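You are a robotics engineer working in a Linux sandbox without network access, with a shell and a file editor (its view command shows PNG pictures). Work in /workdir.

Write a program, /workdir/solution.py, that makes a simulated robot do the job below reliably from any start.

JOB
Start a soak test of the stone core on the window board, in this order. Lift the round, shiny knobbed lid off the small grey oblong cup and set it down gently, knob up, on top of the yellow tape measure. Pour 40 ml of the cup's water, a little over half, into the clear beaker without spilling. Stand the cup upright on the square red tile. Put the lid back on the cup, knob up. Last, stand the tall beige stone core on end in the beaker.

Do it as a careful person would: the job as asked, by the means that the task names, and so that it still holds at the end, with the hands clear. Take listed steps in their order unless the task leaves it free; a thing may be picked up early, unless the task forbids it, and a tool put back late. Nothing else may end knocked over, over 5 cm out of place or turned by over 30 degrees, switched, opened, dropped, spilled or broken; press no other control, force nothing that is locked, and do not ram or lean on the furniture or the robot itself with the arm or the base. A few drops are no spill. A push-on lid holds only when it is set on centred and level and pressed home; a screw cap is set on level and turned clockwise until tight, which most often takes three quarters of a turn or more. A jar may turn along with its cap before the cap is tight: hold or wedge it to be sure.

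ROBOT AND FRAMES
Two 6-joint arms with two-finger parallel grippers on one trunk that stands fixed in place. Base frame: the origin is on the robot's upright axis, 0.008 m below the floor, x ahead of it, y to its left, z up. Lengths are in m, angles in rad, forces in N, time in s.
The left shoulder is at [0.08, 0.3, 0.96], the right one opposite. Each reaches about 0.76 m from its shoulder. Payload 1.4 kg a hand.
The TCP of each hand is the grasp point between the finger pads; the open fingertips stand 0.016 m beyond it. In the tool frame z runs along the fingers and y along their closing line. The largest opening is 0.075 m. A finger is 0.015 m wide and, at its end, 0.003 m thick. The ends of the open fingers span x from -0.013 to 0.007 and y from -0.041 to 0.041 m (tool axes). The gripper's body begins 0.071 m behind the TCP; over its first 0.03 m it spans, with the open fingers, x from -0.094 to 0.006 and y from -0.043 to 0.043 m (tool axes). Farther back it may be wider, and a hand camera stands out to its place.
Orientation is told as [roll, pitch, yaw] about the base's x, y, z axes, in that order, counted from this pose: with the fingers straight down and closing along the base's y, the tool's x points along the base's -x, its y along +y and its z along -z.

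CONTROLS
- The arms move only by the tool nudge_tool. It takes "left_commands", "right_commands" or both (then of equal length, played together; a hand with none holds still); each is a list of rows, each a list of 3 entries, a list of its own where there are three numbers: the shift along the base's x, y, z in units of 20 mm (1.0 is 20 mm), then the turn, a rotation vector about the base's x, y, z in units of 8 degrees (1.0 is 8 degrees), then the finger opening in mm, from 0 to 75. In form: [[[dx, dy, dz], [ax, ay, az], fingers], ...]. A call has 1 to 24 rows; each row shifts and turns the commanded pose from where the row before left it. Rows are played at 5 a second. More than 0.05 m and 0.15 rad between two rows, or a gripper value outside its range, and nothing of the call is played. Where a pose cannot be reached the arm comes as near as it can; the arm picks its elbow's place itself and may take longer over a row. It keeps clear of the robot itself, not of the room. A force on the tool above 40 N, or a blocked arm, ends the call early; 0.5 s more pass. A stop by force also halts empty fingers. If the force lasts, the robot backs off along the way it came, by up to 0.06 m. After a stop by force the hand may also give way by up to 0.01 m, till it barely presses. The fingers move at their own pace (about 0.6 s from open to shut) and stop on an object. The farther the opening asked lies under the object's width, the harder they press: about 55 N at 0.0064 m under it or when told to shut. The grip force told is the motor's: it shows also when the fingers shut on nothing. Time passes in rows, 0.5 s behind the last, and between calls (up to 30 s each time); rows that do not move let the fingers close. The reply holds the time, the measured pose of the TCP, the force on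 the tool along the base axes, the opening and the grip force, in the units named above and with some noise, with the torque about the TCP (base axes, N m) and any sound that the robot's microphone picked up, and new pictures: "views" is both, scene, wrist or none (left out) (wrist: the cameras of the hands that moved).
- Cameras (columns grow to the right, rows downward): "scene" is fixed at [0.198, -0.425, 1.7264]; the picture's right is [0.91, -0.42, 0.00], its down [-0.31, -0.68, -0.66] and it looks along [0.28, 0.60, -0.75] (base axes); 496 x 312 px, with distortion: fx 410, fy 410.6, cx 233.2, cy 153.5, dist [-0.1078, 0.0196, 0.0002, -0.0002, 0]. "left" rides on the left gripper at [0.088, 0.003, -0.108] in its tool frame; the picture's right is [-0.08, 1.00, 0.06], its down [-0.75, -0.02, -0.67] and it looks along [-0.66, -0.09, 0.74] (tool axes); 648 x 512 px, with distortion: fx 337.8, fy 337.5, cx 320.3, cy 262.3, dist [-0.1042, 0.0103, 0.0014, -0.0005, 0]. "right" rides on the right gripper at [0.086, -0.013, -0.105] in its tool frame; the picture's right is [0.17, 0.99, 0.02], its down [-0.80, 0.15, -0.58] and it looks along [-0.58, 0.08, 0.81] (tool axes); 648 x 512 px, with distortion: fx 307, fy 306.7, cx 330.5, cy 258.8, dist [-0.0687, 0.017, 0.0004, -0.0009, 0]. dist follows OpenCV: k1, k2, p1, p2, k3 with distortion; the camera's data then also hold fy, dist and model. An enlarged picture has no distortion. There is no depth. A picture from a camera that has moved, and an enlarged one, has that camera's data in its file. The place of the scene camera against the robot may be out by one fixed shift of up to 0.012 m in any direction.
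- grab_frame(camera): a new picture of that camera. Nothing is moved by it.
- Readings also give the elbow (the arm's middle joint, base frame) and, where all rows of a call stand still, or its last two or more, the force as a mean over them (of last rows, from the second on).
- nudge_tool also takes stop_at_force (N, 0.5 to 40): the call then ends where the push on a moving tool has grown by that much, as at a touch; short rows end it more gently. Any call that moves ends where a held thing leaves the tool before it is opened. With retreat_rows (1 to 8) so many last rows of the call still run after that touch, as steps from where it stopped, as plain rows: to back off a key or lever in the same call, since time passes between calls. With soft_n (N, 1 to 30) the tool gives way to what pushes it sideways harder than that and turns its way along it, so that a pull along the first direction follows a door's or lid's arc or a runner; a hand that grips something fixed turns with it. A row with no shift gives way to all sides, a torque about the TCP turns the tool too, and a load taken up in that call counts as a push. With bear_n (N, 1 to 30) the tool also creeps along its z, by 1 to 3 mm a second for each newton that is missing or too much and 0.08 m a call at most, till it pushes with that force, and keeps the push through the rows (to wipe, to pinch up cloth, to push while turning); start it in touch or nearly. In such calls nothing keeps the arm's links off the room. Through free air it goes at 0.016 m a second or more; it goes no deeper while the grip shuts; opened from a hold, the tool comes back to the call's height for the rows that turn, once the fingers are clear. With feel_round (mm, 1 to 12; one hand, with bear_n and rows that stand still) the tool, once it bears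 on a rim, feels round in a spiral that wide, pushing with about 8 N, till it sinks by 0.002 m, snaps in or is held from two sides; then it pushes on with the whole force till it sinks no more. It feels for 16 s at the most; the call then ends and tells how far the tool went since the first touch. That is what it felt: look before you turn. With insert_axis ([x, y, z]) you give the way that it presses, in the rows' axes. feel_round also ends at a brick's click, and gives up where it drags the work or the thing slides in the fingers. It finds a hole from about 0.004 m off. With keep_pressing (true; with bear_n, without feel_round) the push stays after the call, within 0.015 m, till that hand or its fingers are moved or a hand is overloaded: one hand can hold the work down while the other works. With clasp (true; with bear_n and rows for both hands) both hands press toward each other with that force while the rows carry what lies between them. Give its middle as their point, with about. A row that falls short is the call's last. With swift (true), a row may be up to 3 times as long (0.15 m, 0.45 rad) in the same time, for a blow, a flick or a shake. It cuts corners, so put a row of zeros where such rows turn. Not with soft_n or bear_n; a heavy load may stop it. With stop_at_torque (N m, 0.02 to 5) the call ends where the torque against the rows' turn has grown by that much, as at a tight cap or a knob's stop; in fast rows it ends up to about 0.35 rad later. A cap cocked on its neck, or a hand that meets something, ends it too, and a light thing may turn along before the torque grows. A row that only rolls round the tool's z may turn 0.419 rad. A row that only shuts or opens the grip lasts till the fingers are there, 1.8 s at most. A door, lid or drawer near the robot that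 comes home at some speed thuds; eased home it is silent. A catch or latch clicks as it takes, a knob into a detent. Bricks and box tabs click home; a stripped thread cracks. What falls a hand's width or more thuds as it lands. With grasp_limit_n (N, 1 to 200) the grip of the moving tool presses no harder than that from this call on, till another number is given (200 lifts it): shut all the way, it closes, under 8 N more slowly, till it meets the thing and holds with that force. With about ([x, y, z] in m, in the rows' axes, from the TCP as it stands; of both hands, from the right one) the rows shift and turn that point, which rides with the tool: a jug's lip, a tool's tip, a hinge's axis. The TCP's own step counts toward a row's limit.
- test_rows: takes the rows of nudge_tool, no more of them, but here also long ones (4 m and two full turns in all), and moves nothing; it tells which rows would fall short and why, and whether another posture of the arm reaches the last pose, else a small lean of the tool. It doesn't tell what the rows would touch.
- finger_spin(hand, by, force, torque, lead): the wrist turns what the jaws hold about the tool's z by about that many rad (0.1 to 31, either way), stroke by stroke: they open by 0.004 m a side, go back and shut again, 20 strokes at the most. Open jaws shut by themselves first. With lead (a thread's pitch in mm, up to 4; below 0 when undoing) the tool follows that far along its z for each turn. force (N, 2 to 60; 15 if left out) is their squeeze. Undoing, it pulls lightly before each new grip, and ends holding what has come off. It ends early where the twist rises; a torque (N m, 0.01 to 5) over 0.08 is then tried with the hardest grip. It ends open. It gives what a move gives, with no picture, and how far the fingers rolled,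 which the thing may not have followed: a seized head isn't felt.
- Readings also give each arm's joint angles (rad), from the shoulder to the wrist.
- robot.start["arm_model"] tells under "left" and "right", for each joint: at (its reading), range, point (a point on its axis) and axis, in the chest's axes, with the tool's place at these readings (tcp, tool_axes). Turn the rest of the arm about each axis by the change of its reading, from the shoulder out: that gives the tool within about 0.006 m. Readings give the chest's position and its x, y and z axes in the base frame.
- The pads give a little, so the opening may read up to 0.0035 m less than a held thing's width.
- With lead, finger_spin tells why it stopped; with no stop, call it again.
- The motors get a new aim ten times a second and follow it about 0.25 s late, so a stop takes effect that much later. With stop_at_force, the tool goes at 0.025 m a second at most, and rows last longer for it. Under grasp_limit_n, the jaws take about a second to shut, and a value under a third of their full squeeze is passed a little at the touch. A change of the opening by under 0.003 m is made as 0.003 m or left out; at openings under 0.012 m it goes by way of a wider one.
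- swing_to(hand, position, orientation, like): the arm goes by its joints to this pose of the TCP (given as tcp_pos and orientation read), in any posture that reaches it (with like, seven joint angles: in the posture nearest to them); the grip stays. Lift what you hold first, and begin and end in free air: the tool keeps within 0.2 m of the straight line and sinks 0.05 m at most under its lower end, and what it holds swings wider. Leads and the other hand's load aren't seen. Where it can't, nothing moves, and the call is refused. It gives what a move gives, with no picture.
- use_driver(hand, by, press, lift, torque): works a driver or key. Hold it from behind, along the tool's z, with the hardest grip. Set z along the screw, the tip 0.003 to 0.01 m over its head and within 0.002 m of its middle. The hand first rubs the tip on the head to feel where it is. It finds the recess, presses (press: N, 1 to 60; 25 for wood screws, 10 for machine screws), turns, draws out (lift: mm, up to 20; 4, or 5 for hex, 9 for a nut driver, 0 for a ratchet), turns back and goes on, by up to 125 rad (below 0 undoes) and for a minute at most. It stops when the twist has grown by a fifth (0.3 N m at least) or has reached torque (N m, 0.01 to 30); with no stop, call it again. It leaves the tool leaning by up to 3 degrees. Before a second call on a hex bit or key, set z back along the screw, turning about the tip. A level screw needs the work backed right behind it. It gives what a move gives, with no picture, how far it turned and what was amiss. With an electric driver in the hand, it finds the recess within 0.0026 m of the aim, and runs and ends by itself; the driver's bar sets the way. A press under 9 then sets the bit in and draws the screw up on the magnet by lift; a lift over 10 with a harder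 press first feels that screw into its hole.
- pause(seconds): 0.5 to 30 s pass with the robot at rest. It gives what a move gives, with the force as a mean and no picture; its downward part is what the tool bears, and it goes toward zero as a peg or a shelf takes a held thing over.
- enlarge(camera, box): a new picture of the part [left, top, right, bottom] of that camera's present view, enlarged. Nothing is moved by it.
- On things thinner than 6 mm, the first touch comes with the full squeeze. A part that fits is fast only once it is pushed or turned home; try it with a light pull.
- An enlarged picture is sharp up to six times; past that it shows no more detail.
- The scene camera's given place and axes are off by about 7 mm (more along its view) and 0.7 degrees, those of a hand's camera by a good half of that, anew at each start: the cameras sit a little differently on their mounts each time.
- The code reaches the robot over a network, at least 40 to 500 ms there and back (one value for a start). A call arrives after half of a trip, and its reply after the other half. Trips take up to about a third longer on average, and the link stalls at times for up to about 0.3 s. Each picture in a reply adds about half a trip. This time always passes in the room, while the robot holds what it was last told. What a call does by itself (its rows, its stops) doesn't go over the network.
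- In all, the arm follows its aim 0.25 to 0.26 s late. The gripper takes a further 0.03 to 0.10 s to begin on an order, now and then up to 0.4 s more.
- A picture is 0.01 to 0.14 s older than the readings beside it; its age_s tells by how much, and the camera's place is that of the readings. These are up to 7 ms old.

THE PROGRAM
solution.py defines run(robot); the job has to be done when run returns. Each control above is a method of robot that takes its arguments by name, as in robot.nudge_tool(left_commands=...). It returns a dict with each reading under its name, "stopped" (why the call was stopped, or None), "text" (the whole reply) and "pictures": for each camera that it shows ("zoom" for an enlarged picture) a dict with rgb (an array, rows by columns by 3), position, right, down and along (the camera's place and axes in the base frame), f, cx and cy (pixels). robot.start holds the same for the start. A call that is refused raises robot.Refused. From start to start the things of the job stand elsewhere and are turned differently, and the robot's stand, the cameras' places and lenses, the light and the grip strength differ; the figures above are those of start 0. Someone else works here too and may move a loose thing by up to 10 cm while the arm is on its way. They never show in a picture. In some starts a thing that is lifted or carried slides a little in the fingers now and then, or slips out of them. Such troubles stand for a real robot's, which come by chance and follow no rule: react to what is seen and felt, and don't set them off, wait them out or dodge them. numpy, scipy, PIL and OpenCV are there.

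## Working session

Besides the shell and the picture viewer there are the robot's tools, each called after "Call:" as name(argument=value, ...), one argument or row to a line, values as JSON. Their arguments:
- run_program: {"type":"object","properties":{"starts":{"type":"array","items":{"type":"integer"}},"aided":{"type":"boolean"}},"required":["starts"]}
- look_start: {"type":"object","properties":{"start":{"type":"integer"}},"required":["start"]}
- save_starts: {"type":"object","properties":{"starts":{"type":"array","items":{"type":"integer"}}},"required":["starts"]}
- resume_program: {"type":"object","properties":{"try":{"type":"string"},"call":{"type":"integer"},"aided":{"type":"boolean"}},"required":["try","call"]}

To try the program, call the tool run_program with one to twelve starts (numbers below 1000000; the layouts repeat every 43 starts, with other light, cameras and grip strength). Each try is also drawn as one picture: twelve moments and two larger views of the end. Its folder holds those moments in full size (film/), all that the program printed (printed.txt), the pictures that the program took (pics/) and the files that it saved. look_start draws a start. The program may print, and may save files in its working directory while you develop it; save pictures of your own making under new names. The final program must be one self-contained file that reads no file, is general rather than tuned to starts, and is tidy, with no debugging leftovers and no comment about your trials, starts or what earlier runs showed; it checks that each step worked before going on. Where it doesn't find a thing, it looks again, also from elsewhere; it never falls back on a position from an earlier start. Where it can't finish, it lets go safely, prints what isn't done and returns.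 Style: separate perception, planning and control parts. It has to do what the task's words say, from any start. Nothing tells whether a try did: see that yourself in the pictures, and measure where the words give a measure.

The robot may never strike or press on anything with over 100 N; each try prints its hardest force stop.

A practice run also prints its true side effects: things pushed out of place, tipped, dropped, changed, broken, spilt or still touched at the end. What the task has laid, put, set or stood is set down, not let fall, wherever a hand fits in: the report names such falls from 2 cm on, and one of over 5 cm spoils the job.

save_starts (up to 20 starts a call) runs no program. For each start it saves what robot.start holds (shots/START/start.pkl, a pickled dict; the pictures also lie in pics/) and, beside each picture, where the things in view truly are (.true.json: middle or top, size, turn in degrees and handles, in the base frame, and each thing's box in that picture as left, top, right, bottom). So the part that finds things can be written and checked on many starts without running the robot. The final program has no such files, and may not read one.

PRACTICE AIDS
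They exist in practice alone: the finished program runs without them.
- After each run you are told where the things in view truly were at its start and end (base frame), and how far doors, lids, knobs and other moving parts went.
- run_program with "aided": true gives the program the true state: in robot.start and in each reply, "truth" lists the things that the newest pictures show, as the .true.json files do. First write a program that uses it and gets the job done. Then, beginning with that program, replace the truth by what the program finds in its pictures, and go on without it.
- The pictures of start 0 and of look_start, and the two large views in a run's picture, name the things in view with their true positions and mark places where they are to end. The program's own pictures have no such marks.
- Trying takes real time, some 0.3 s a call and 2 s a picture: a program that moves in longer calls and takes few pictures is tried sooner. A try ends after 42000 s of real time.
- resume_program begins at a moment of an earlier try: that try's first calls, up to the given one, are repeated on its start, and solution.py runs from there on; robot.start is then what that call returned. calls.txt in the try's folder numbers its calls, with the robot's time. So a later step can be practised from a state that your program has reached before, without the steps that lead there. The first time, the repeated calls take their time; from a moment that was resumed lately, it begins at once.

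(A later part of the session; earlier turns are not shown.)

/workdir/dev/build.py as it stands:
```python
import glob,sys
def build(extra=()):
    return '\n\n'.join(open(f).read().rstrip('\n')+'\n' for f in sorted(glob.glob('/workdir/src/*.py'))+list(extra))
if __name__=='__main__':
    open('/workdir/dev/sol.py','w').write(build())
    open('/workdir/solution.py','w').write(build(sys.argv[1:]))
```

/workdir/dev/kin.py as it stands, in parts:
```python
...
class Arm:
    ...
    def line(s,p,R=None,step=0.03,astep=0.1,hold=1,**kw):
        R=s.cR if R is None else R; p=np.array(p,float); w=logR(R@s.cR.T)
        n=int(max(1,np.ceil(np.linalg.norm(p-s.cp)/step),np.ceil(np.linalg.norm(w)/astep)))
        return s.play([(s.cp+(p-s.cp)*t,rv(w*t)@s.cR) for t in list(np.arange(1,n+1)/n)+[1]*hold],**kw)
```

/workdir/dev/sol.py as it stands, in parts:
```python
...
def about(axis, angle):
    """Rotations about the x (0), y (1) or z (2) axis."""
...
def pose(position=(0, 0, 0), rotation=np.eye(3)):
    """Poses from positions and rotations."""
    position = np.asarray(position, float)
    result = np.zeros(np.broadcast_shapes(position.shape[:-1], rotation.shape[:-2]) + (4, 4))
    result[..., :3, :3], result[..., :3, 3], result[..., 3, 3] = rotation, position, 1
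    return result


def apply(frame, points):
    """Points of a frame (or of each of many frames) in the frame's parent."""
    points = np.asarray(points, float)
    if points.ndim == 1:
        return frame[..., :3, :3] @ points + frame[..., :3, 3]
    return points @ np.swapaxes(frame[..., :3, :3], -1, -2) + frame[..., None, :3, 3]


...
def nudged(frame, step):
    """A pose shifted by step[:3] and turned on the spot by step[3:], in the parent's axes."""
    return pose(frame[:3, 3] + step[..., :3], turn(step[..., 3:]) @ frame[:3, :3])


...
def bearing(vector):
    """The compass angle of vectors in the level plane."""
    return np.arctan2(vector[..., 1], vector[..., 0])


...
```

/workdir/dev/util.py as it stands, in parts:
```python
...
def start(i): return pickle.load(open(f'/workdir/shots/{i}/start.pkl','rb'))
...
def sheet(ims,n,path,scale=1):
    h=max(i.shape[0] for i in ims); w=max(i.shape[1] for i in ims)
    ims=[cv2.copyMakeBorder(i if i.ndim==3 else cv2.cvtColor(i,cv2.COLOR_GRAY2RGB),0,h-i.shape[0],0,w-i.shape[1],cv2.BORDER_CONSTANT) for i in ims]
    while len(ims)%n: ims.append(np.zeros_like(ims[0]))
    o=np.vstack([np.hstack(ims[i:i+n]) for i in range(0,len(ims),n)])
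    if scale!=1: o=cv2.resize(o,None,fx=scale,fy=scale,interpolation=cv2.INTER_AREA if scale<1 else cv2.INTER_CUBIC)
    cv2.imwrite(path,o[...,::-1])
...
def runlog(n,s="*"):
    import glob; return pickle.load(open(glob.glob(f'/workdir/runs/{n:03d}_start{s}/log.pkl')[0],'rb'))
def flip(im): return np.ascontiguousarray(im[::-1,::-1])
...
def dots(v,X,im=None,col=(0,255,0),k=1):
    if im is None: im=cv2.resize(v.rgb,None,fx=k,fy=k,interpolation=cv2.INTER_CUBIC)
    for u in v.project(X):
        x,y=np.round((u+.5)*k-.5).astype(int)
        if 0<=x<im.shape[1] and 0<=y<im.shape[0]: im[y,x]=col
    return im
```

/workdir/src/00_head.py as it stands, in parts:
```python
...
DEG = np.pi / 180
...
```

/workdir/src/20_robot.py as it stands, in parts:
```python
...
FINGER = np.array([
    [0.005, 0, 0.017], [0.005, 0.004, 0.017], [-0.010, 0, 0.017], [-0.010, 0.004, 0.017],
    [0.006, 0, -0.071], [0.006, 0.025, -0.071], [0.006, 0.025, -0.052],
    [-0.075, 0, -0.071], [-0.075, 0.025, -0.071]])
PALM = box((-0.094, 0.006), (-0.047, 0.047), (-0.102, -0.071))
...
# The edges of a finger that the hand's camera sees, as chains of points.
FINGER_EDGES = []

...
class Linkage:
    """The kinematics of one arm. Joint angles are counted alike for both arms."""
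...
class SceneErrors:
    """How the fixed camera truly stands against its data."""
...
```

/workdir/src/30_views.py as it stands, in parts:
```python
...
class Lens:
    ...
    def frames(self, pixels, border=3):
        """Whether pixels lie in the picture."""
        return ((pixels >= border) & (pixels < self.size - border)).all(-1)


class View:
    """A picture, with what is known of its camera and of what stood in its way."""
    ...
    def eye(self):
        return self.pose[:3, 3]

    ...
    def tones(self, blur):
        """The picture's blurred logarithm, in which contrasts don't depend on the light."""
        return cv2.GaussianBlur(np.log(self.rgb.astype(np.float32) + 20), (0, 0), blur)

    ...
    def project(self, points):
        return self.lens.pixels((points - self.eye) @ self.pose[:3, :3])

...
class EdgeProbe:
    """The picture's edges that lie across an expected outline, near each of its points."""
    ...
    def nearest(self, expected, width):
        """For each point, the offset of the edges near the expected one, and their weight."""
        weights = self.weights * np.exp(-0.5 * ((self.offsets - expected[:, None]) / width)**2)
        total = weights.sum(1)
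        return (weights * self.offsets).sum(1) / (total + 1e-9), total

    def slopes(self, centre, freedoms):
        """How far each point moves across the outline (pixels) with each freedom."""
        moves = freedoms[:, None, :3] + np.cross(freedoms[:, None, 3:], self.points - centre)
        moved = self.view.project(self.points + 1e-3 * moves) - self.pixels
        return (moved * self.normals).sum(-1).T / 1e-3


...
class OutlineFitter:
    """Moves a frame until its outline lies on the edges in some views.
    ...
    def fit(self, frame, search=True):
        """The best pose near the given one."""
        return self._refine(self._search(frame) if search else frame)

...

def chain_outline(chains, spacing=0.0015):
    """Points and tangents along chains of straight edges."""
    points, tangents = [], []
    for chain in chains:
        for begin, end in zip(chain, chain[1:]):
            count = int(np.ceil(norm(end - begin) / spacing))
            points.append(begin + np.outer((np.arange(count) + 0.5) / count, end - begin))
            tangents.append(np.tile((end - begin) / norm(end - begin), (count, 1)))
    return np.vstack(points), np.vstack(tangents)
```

View /workdir/tmp/a.png

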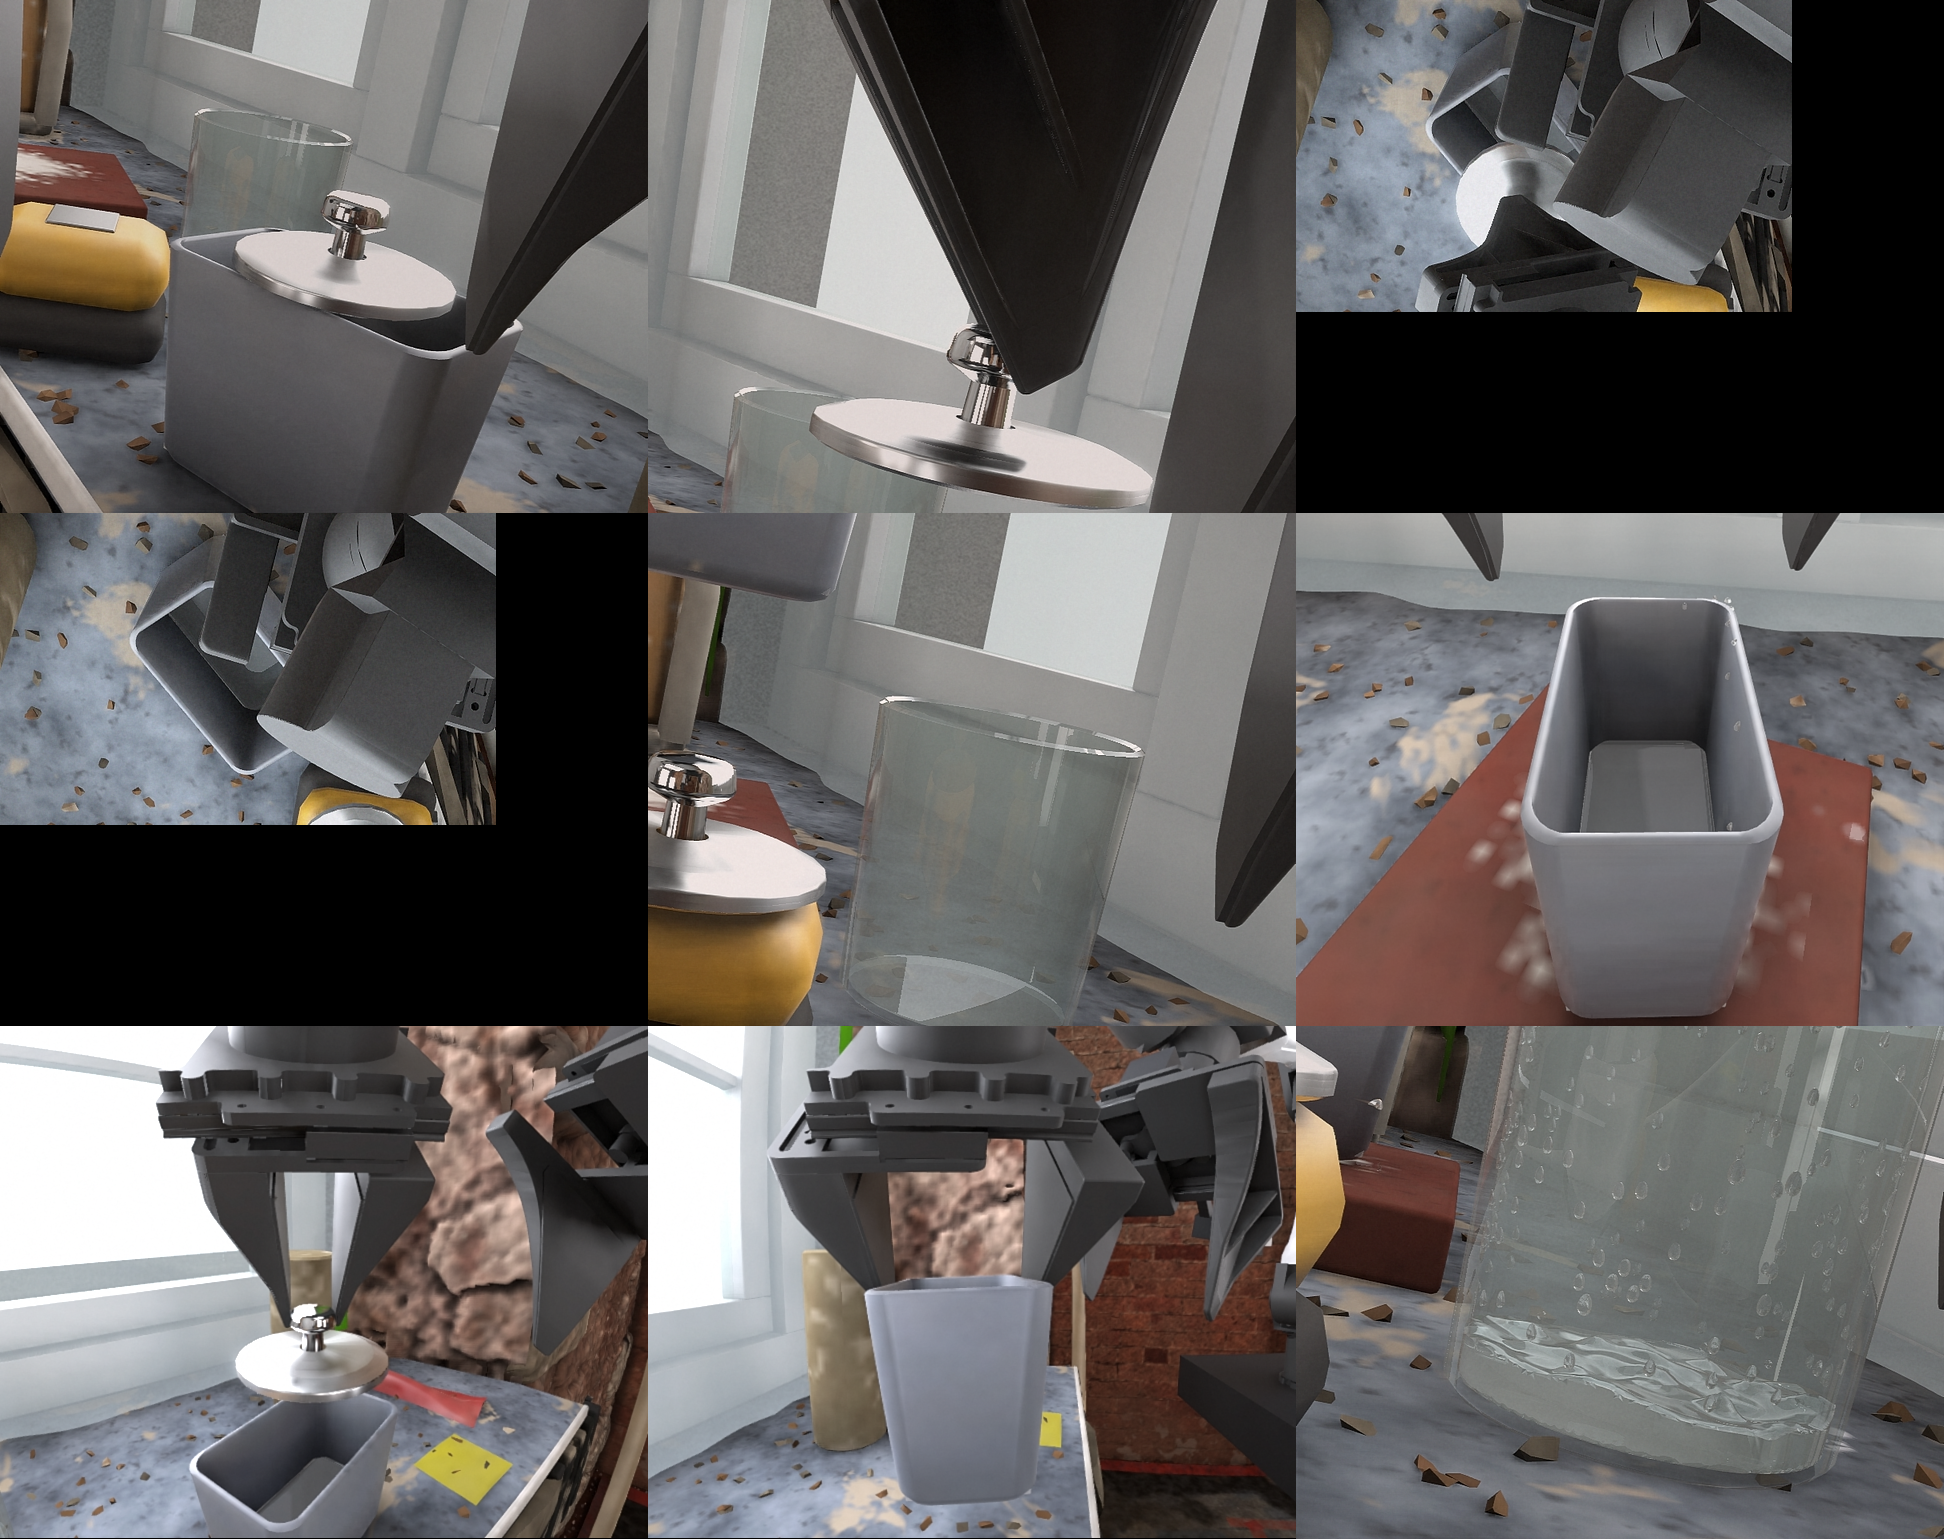

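```bash
cd /workdir && python3 - <<'E'
import re
p='src/20_robot.py'; s=open(p).read()
s=s.replace('''FINGER_EDGES = []''','''FINGER_EDGES = [[[0.005, 0.0009, 0.016], [0.0045, 0.0029, 0.0163], [0.0049, 0.0075, -0.0115],
                 [0.0053, 0.0237, -0.0518]],
                [[-0.0182, 0.0002, 0.0043], [-0.0524, 0.0025, -0.0332]]]''')
s=s.replace('''[-0.010, 0, 0.017], [-0.010, 0.004, 0.017],''','''[-0.009, 0, 0.017], [-0.009, 0.004, 0.017],''').replace("[-0.075, 0, -0.071], [-0.075, 0.025, -0.071]","[-0.088, 0, -0.071], [-0.088, 0.025, -0.071]")
open(p,'w').write(s)
E
cat > src/25_things.py <<'E'
# ======================================================================================
# Models of the things
# ======================================================================================

def ring(height, half_length, half_width=None, radius=None, count=40):
    """A level circle, or a level oblong with round corners."""
    half_width, radius = half_width or half_length, radius or half_length
    angles = (np.arange(count) + 0.5) * 2 * np.pi / count
    outward = np.c_[np.cos(angles), np.sin(angles)]
    corners = np.sign(outward) * [half_length - radius, half_width - radius]
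    return np.c_[corners + radius * outward / np.cos(np.pi / count), np.full(count, height)]


def edge_points(begins, ends, spacing=0.002):
    """Points along straight edges, their tangents, and the number of each point's edge."""
    lengths = norm(ends - begins, axis=1)
    run = np.cumsum(lengths)
    places = np.arange(spacing / 2, run[-1], spacing)
    edge = np.searchsorted(run, places)
    tangents = (ends - begins)[edge] / lengths[edge, None]
    return ends[edge] - (run[edge] - places)[:, None] * tangents, tangents, edge


class Shape:
    """A thing's form, with the origin in the middle of its foot and x along its length.

    Each convex part is a stack of rings (mm). Lines are rings that show from above, besides the
    parts' contours.
    """

    def __init__(self, parts, lines=(), size=1.0):
        self.parts, self.lines, self.size = parts, lines, size
        self.meshes = [self._rings(part) for part in parts]
        self.hulls = [self._rings(part, 12).reshape(-1, 3) for part in parts]
        self.corners = np.vstack(self.hulls)
        self.height = self.corners[:, 2].max()

    def _rings(self, rows, count=40):
        return np.array([ring(*np.multiply(row, self.size / 1000), count=count) for row in rows])

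    def scaled(self, factor):
        return Shape(self.parts, self.lines, self.size * factor)

    def outline(self, eye):
        """Points and tangents of the edges that show from the eye."""
        edges = [pair for mesh in self.meshes for pair in self._contour(mesh, eye)]
        edges += [(line, np.roll(line, -1, 0)) for line in self._rings(self.lines)
                  if eye[2] > line[0, 2]]
        edges = np.vstack([np.hstack(pair) for pair in edges])
        edges = edges[np.sort(np.unique(edges, axis=0, return_index=True)[1])]
        return edge_points(edges[:, :3], edges[:, 3:])[:2]

    @staticmethod
    def _contour(mesh, eye):
        beside = np.roll(mesh, -1, 1)
        normals = np.cross((beside - mesh)[1:], np.diff(mesh, axis=0))
        facing = (normals * (eye - mesh[1:])).sum(-1) > 0
        bands = np.vstack([eye[2] < mesh[0, :, 2], facing, eye[2] > mesh[-1, :, 2]])
        level, rising = bands[1:] != bands[:-1], facing != np.roll(facing, 1, 1)
        return (mesh[level], beside[level]), (mesh[:-1][rising], mesh[1:][rising])
E
python3 - <<'E'
p='/workdir/src/30_views.py'; s=open(p).read()
s=s[:s.index('def chain_outline')].rstrip()+'\n'
open(p,'w').write(s)
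E
python3 dev/build.py
cat > tmp/shape.py <<'E'
import sys; sys.path.insert(0,'/workdir/dev')
from util import *; from sol import *
from scipy.optimize import least_squares
np.set_printoptions(precision=2,suppress=True,linewidth=200)
LG={n:runlog(n) for n in (3,4,5,6)}; d=start(0); LK={s:Linkage(d,s) for s in('left','right')}
def view(n,i):
    p=list(LG[n][i]['pictures'].values())[0]; return View(p,SceneErrors())
def guess(v,frame,X,U):
    "U in flipped picture coordinates"
    U=v.lens.size-1-np.array(U,float)
    r=least_squares(lambda x:np.r_[(v.project(apply(nudged(frame,x),np.array(X)/1000))-U).ravel(),x[3:]*30],np.zeros(6)); return nudged(frame,r.x)
def fitshape(make,x,items,its=6):
    x=np.array(x,float)
    for it in range(its):
        n=len(x); N=n+6*len(items); H=np.eye(N)*.1; g=np.zeros(N); S=[]
        for k,I in enumerate(items):
            v=I[0]; F=np.diag([.002]*3+[.02]*3); f=OutlineFitter(make(x).outline,[v],F,None).fit(I[1],it==0); I[1]=T=f.pose; S.append(f.support)
            e=apply(inv(T),v.eye); p,t=make(x).outline(e); pr=EdgeProbe(v,v.tones(.7),apply(T,p),t@T[:3,:3].T,8); o,w=pr.nearest(np.zeros(len(p)),3 if it<3 else 1.5); w=np.minimum(w,1)*v.lens.frames(pr.pixels)
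            J=[]
            for dx in np.eye(n)*.05:
                p2,t2=make(x+dx).outline(e); j=norm(p[:,None]-p2,axis=2).argmin(1); dd=p2[j]-p; dd-=t2[j]*(dd*t2[j]).sum(1)[:,None]; dd[norm(dd,axis=1)>1e-4]=0
                J.append(((v.project(apply(T,p+dd))-pr.pixels)*pr.normals).sum(1)/.05)
            J=np.c_[np.array(J).T,pr.slopes(T[:3,3],F)]; ix=np.r_[:n,n+6*k:n+6*k+6]; H[np.ix_(ix,ix)]+=J.T@(J*w[:,None]); g[ix]+=J.T@(w*o)
        s=np.linalg.solve(H,g); x=x+s[:n]
        for k,I in enumerate(items): I[1]=nudged(I[1],s[n+6*k:n+6*k+6]@F)
        print(x,np.array(S))
    return x,[flip(dots(v,apply(T,make(x).outline(apply(inv(T),v.eye))[0]))) for v,T in items]
if __name__=='__main__':
    cup=lambda x:Shape([[(0,x[0]-x[5],x[1]-x[5],x[2]-x[5]),(x[5],x[0],x[1],x[2]),(74,50,30,x[3]),(75,49.4,29.4,x[3]-.6)]],[(74.7,50-x[4],30-x[4],x[3]-x[4])])
    it=[]
    v=view(6,15); it.append([v,guess(v,pose([.505,.3,.893]),[[50,0,75],[-50,0,75],[-46,0,0],[-42,30,75],[-42,-30,75],[42,30,75],[42,-30,75]],[[352,85],[356,325],[356,505],[227,300],[487,300],[268,95],[436,95]])])
    v=view(4,24); it.append([v,guess(v,pose([.442,-.056,.95],about(2,-80*DEG)),[[-47,27,75],[-47,-27,75],[-44,24,0],[-44,-24,0]],[[220,268],[400,261],[255,476],[384,472]])])
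    v=view(4,10); it.append([v,guess(v,pose([.442,-.056,.873],about(2,-80*DEG)),[[-48,28,75],[-48,-28,75],[48,-28,75]],[[192,442],[325,503],[396,378]])])
    v=view(4,4); it.append([v,guess(v,pose([.442,-.056,.873],about(2,-80*DEG)),[[-48,-28,75],[48,-28,75],[48,28,75],[-45,-25,0]],[[172,243],[425,357],[521,325],[165,452]])])
    x,ims=fitshape(cup,[46,26,7,8,2,1],it,8)
    lid=lambda x:Shape([[(0,x[7]),(x[0],34),(x[1],x[2])],[(6,x[3]),(18,x[3])],[(x[4],x[6]),(x[4]+x[5],9.7),(27-x[8],9.7),(27,x[6])]])
    it=[]
    v=view(4,12); it.append([v,guess(v,pose([.442,-.056,.99],about(2,bearing(v.pose[:3,2]))),[[0,34,2],[0,-34,2],[0,0,22]],[[163,420],[504,482],[345,350]])])
    v=view(4,4); it.append([v,guess(v,pose([.442,-.056,.95],about(2,bearing(v.pose[:3,2]))),[[0,34,2],[0,-34,2],[0,0,22]],[[234,255],[455,294],[356,210]])])
    v=view(4,10); it.append([v,guess(v,pose([.442,-.056,.99],about(2,bearing(v.pose[:3,2]))),[[0,34,2],[0,-34,2],[0,0,22]],[[236,337],[388,337],[314,292]])])
    x,im2=fitshape(lid,[3.5,7,6,4.5,17,2,7,34,2],it,8)
    sheet(ims+im2[:2],3,'tmp/a.png')
E
python3 tmp/shape.py
```

```text
[46.13 25.95  9.08  7.22  1.89  1.08] [0.45 0.61 0.49 0.38]
[46.08 25.84 10.2   6.6   1.79  0.95] [0.49 0.65 0.53 0.42]
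[46.12 25.8  10.85  5.93  1.66  0.77] [0.49 0.65 0.62 0.45]
[46.11 25.78 10.94  5.45  1.62  0.44] [0.47 0.65 0.62 0.47]
[46.07 25.71 10.9   4.99  1.54  0.19] [0.46 0.64 0.62 0.48]
[45.96 25.6  10.74  4.68  1.4   0.  ] [0.46 0.65 0.61 0.5 ]
[45.91 25.49 10.52  4.48  1.27 -0.1 ] [0.48 0.66 0.61 0.49]
[45.95 25.46 10.43  4.27  1.15 -0.14] [0.37 0.45 0.45 0.39]
[ 3.84  7.    6.    4.39 17.05  1.91  6.76 34.22  2.48] [0.42 0.55 0.58]
[ 4.1   7.    6.    4.19 17.1   1.72  6.56 34.29  2.74] [0.43 0.59 0.57]
[ 4.26  7.    6.    4.09 17.    1.84  6.   34.41  2.64] [0.45 0.6  0.59]
[ 4.24  7.    6.    4.11 17.04  1.66  5.69 34.42  2.52] [0.44 0.6  0.6 ]
[ 4.28  7.    6.    4.14 17.13  1.56  5.57 34.5   2.33] [0.44 0.61 0.6 ]
[ 4.3   7.    6.    4.16 17.22  1.45  5.49 34.55  2.32] [0.42 0.62 0.58]
[ 4.31  7.    6.    4.21 17.23  1.47  5.24 34.64  2.3 ] [0.42 0.62 0.58]
[ 4.27  7.    6.    4.27 17.23  1.44  5.15 34.75  2.24] [0.42 0.64 0.58]
```

View /workdir/tmp/a.png

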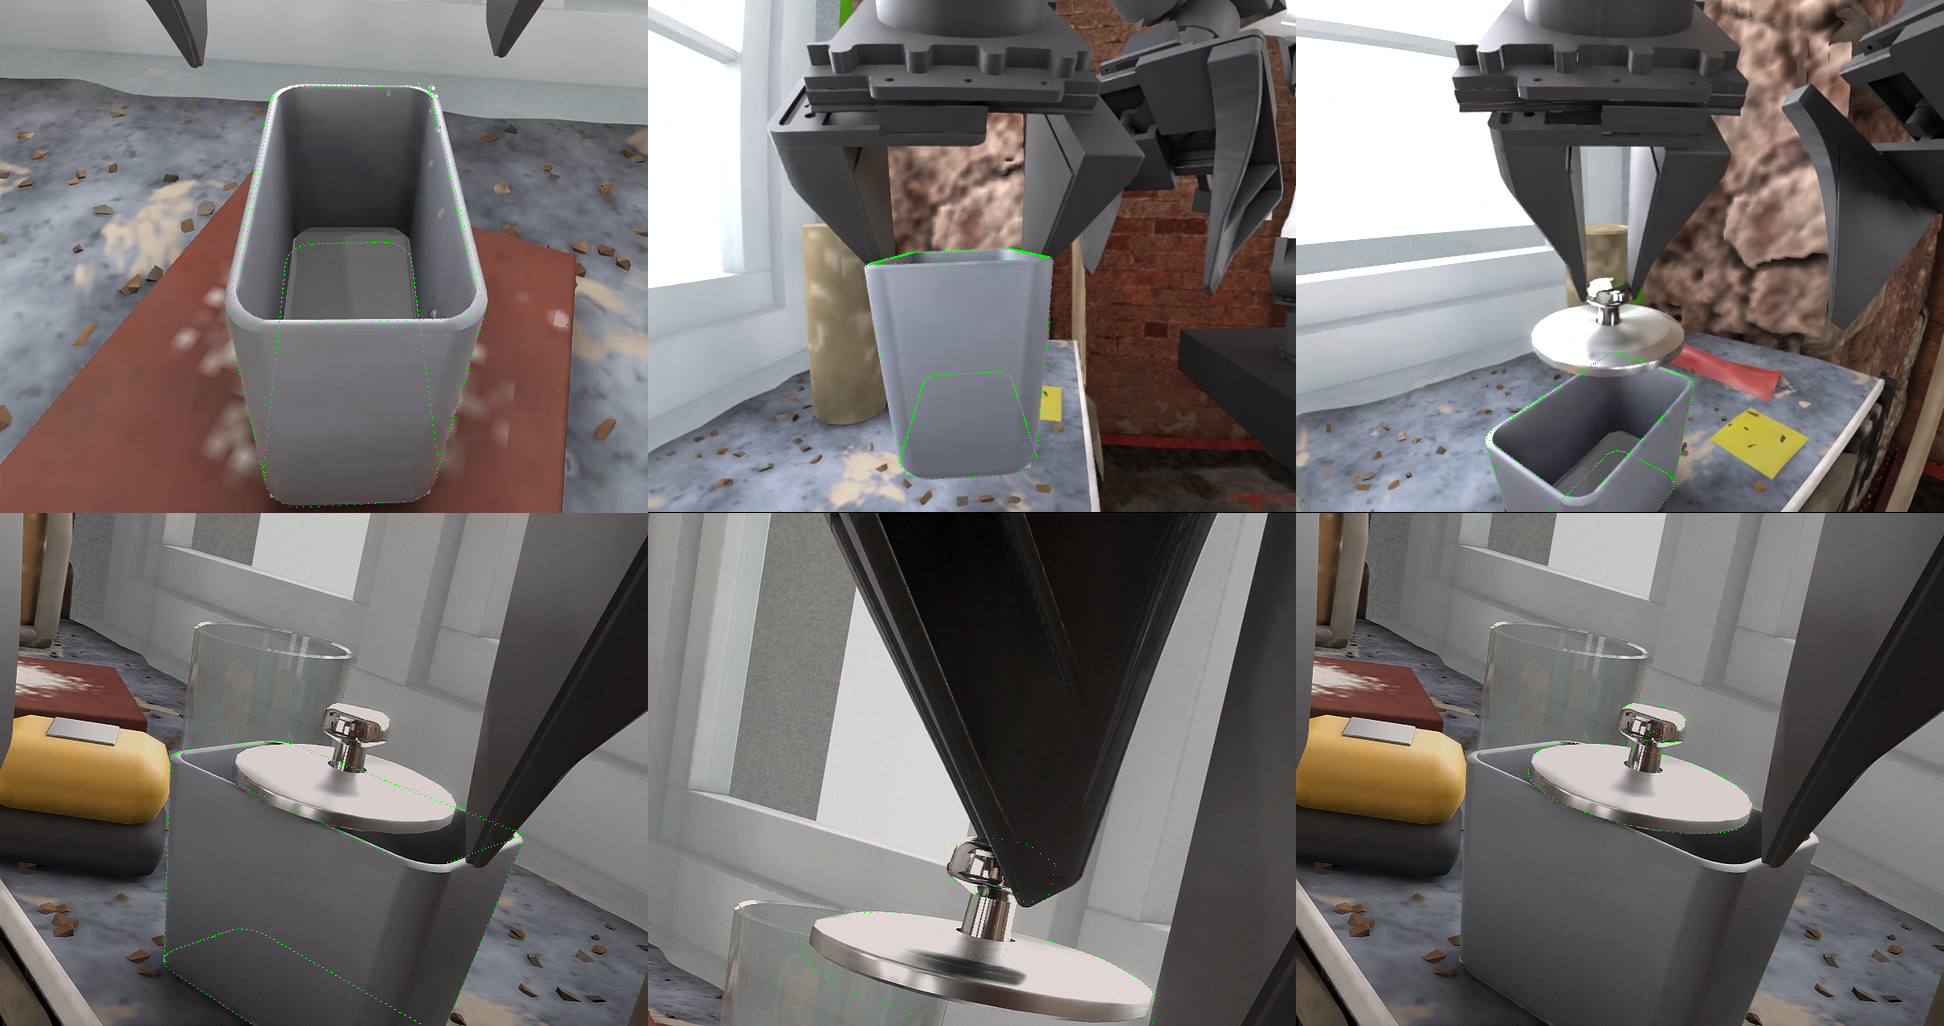

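```bash
cd /workdir && cat > tmp/shape2.py <<'E'
import sys; sys.path.insert(0,'/workdir/tmp')
from shape import *
cup=Shape([[(0,45.5,25.2,8),(1.5,46.2,25.9,8),(74,50,30,8),(75,49.4,29.4,7.4)]],[(74.7,48,28.2,6.2)])
def rect(v,T,z,k=6):
    x,y=np.meshgrid(np.arange(-55,55,1/k),np.arange(35,-35,-1/k)); im=cv2.remap(v.rgb,v.project(apply(T,np.stack([x,y,0*x+z],-1)/1000)).astype(np.float32),None,cv2.INTER_CUBIC)
    for a in range(-50,51,10):
        for b in range(-30,31,10): cv2.circle(im,((a+55)*k,(35-b)*k),1,(255,0,0),-1)
    return im
F=np.diag([.002]*3+[.02]*3); ims=[]
v=view(6,15); T=guess(v,pose([.505,.3,.893]),[[50,0,75],[-50,0,75],[-46,0,0],[-42,30,75],[-42,-30,75],[42,30,75],[42,-30,75]],[[352,85],[356,325],[356,505],[227,300],[487,300],[268,95],[436,95]])
for i in range(3): T=OutlineFitter(cup.outline,[v],F,None).fit(T,i==0).pose
print(apply(inv(T),v.eye)); ims+=[rect(v,T,74.5),rect(v,T,10)]
v=view(6,9); ims+=[cv2.resize(v.rgb,None,fx=1.33,fy=1.33)]
T=pose([.505,.3,.893])
T=OutlineFitter(cup.outline,[v],np.diag([.01,.01,.003,.01,.01,.1]),None).fit(T).pose
for i in range(3): T=OutlineFitter(cup.outline,[v],F,None).fit(T,i==0).pose
print(apply(inv(T),v.eye)); ims+=[rect(v,T,74.5),rect(v,T,10)]
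ims+=[cv2.resize(view(6,8).rgb,None,fx=1.33,fy=1.33)]+[cv2.resize(view(3,i).rgb,None,fx=1.33,fy=1.33) for i in(12,13,14)]
sheet(ims,3,'tmp/a.png')
E
python3 tmp/shape2.py
```

```text
[-0.15  0.    0.2 ]
[-0.26 -0.74  0.83]
```

View /workdir/tmp/a.png

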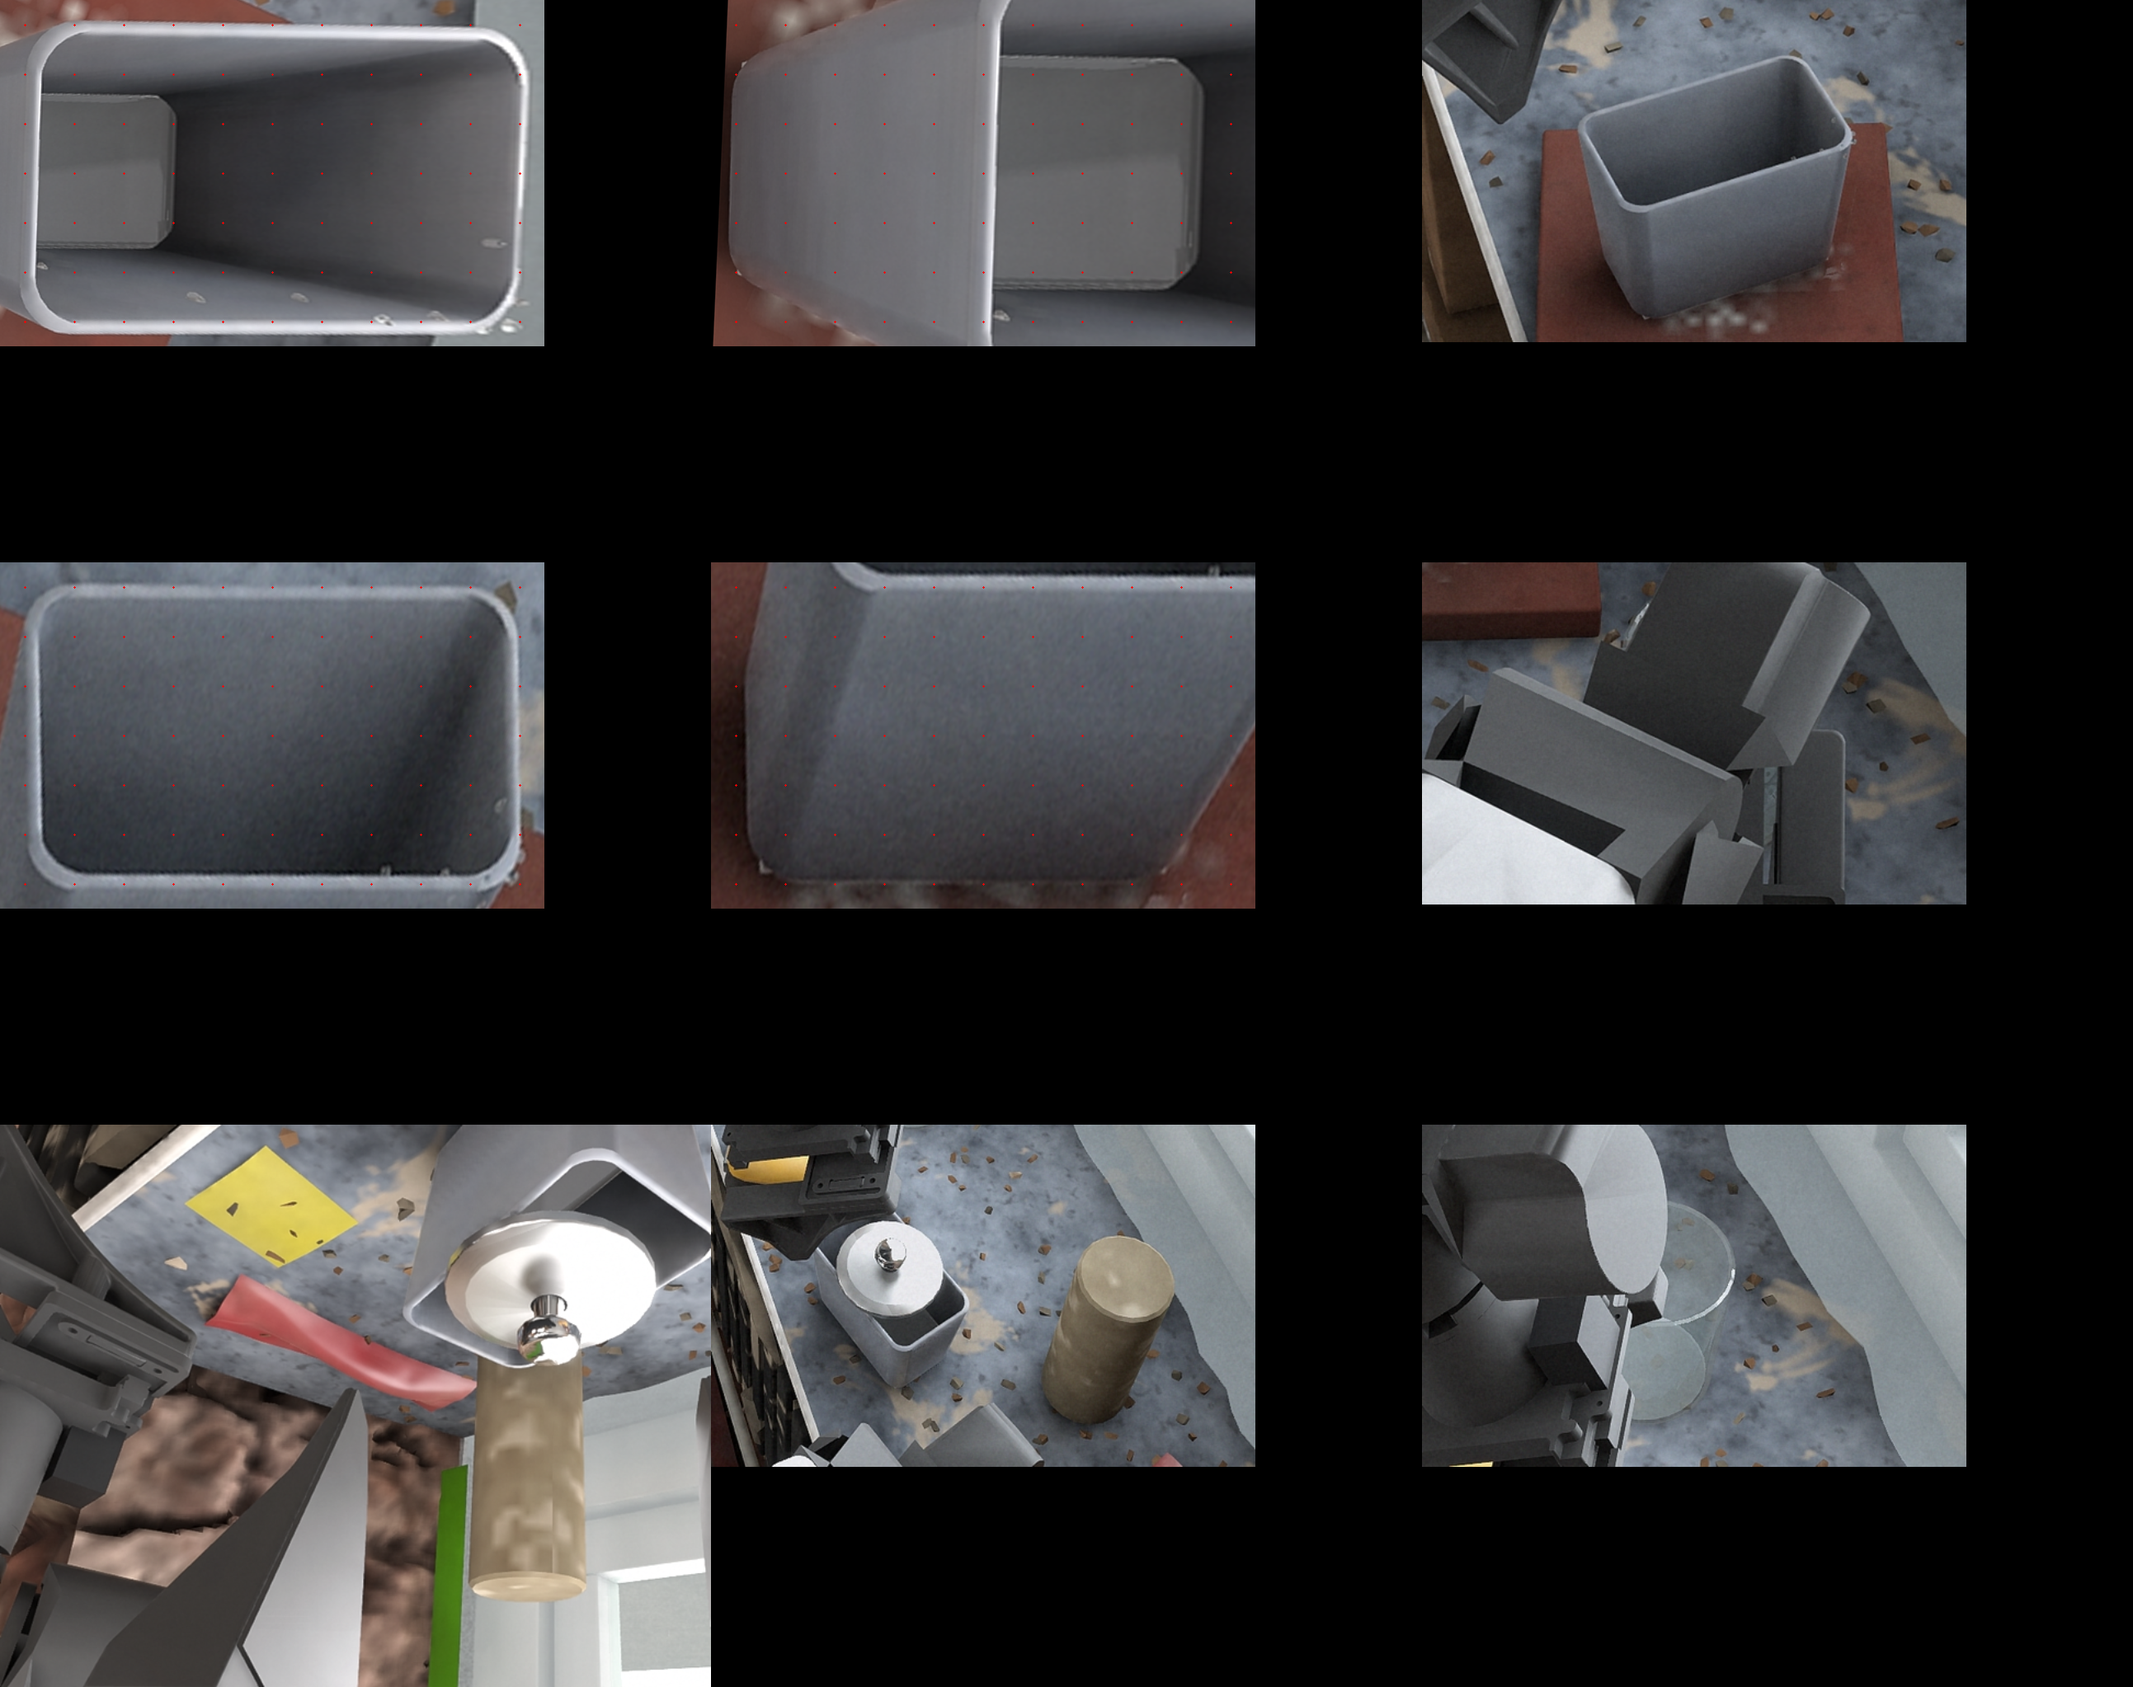

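```bash
cd /workdir && cat > tmp/shape2.py <<'E'
import sys; sys.path.insert(0,'/workdir/tmp')
from shape import *
def small(n,i,k):
    p=dict(list(LG[n][i]['pictures'].values())[0]); p['rgb']=cv2.resize(p['rgb'],None,fx=1/k,fy=1/k,interpolation=cv2.INTER_AREA)
    for q in('f','fy','cx','cy'):
        if q in p: p[q]=p[q]/k
    return View(p,SceneErrors())
cup=lambda x:Shape([[(0,x[0],x[1],x[2]),(74.3,50,30,x[3]),(75,49.4,29.4,x[3]-.6)]],[(74.7,50-x[4],30-x[4],x[3]-x[4])])
it=[]
v=small(6,15,2); it.append([v,guess(v,pose([.505,.3,.893]),[[50,0,75],[-50,0,75],[-46,0,0],[-42,30,75],[-42,-30,75],[42,30,75],[42,-30,75]],np.array([[352,85],[356,325],[356,505],[227,300],[487,300],[269,95],[436,95]])/2)])
v=view(4,24); it.append([v,guess(v,pose([.442,-.056,.95],about(2,-80*DEG)),[[-47,27,75],[-47,-27,75],[-44,24,0],[-44,-24,0]],[[220,268],[400,261],[255,476],[384,472]])])
v=view(4,10); it.append([v,guess(v,pose([.442,-.056,.873],about(2,-80*DEG)),[[-48,28,75],[-48,-28,75],[48,-28,75]],[[192,442],[325,503],[396,378]])])
v=small(4,4,2); it.append([v,guess(v,pose([.442,-.056,.873],about(2,-80*DEG)),[[-48,-28,75],[48,-28,75],[48,28,75],[-45,-25,0]],np.array([[172,243],[425,357],[521,325],[165,452]])/2)])
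v=view(6,9); it.append([v,OutlineFitter(cup([46,26,8,9,2]).outline,[v],np.diag([.01,.01,.003,.01,.01,.1]),None).fit(pose([.505,.3,.893])).pose])
x,ims=fitshape(cup,[46,26,8,9,2],it,10)
def rect(v,T,z,k=6):
    x,y=np.meshgrid(np.arange(-55,55,1/k),np.arange(35,-35,-1/k)); im=cv2.remap(v.rgb,v.project(apply(T,np.stack([x,y,0*x+z],-1)/1000)).astype(np.float32),None,cv2.INTER_CUBIC)
    for a in range(-50,51,10):
        for b in range(-30,31,10): cv2.circle(im,((a+55)*k,(35-b)*k),1,(255,0,0),-1)
    return im
T=it[0][1]; v=view(6,15); pickle.dump(T,open('tmp/T615.pkl','wb')); print(apply(inv(T),v.eye)*1000)
sheet([flip(dots(v,apply(T,cup(x).outline(apply(inv(T),v.eye))[0]))),ims[1],ims[4],rect(v,T,74.5),np.clip((rect(v,T,8,10)[100:600,450:].astype(int)-50)*2.5,0,255).astype(np.uint8),cv2.resize(flip(view(4,18).rgb)[40:240,100:340],None,fx=2.5,fy=2.5,interpolation=cv2.INTER_CUBIC)],3,'tmp/a.png')
E
python3 tmp/shape2.py
```

```text
[44.8  24.97  6.1   8.35  1.46] [0.73 0.61 0.49 0.5  0.6 ]
[44.09 23.99  4.36  7.66  1.1 ] [0.64 0.65 0.5  0.51 0.63]
[43.77 23.4   3.59  7.11  0.87] [0.57 0.68 0.58 0.53 0.73]
[43.4  22.91  2.88  6.96  0.7 ] [0.6  0.7  0.59 0.54 0.76]
[43.11 22.56  2.21  6.83  0.46] [0.69 0.71 0.59 0.54 0.78]
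[42.81 22.28  1.52  6.68  0.32] [0.76 0.71 0.58 0.54 0.78]
[42.62 22.12  1.05  6.6   0.22] [0.79 0.71 0.58 0.55 0.78]
[42.48 21.98  0.66  6.62  0.19] [0.8  0.72 0.58 0.54 0.78]
[42.35 21.87  0.28  6.68  0.17] [0.8  0.72 0.58 0.54 0.78]
[42.3  21.82  0.12  6.7   0.16] [0.81 0.72 0.58 0.54 0.78]
[-147.82    3.69  189.07]
```

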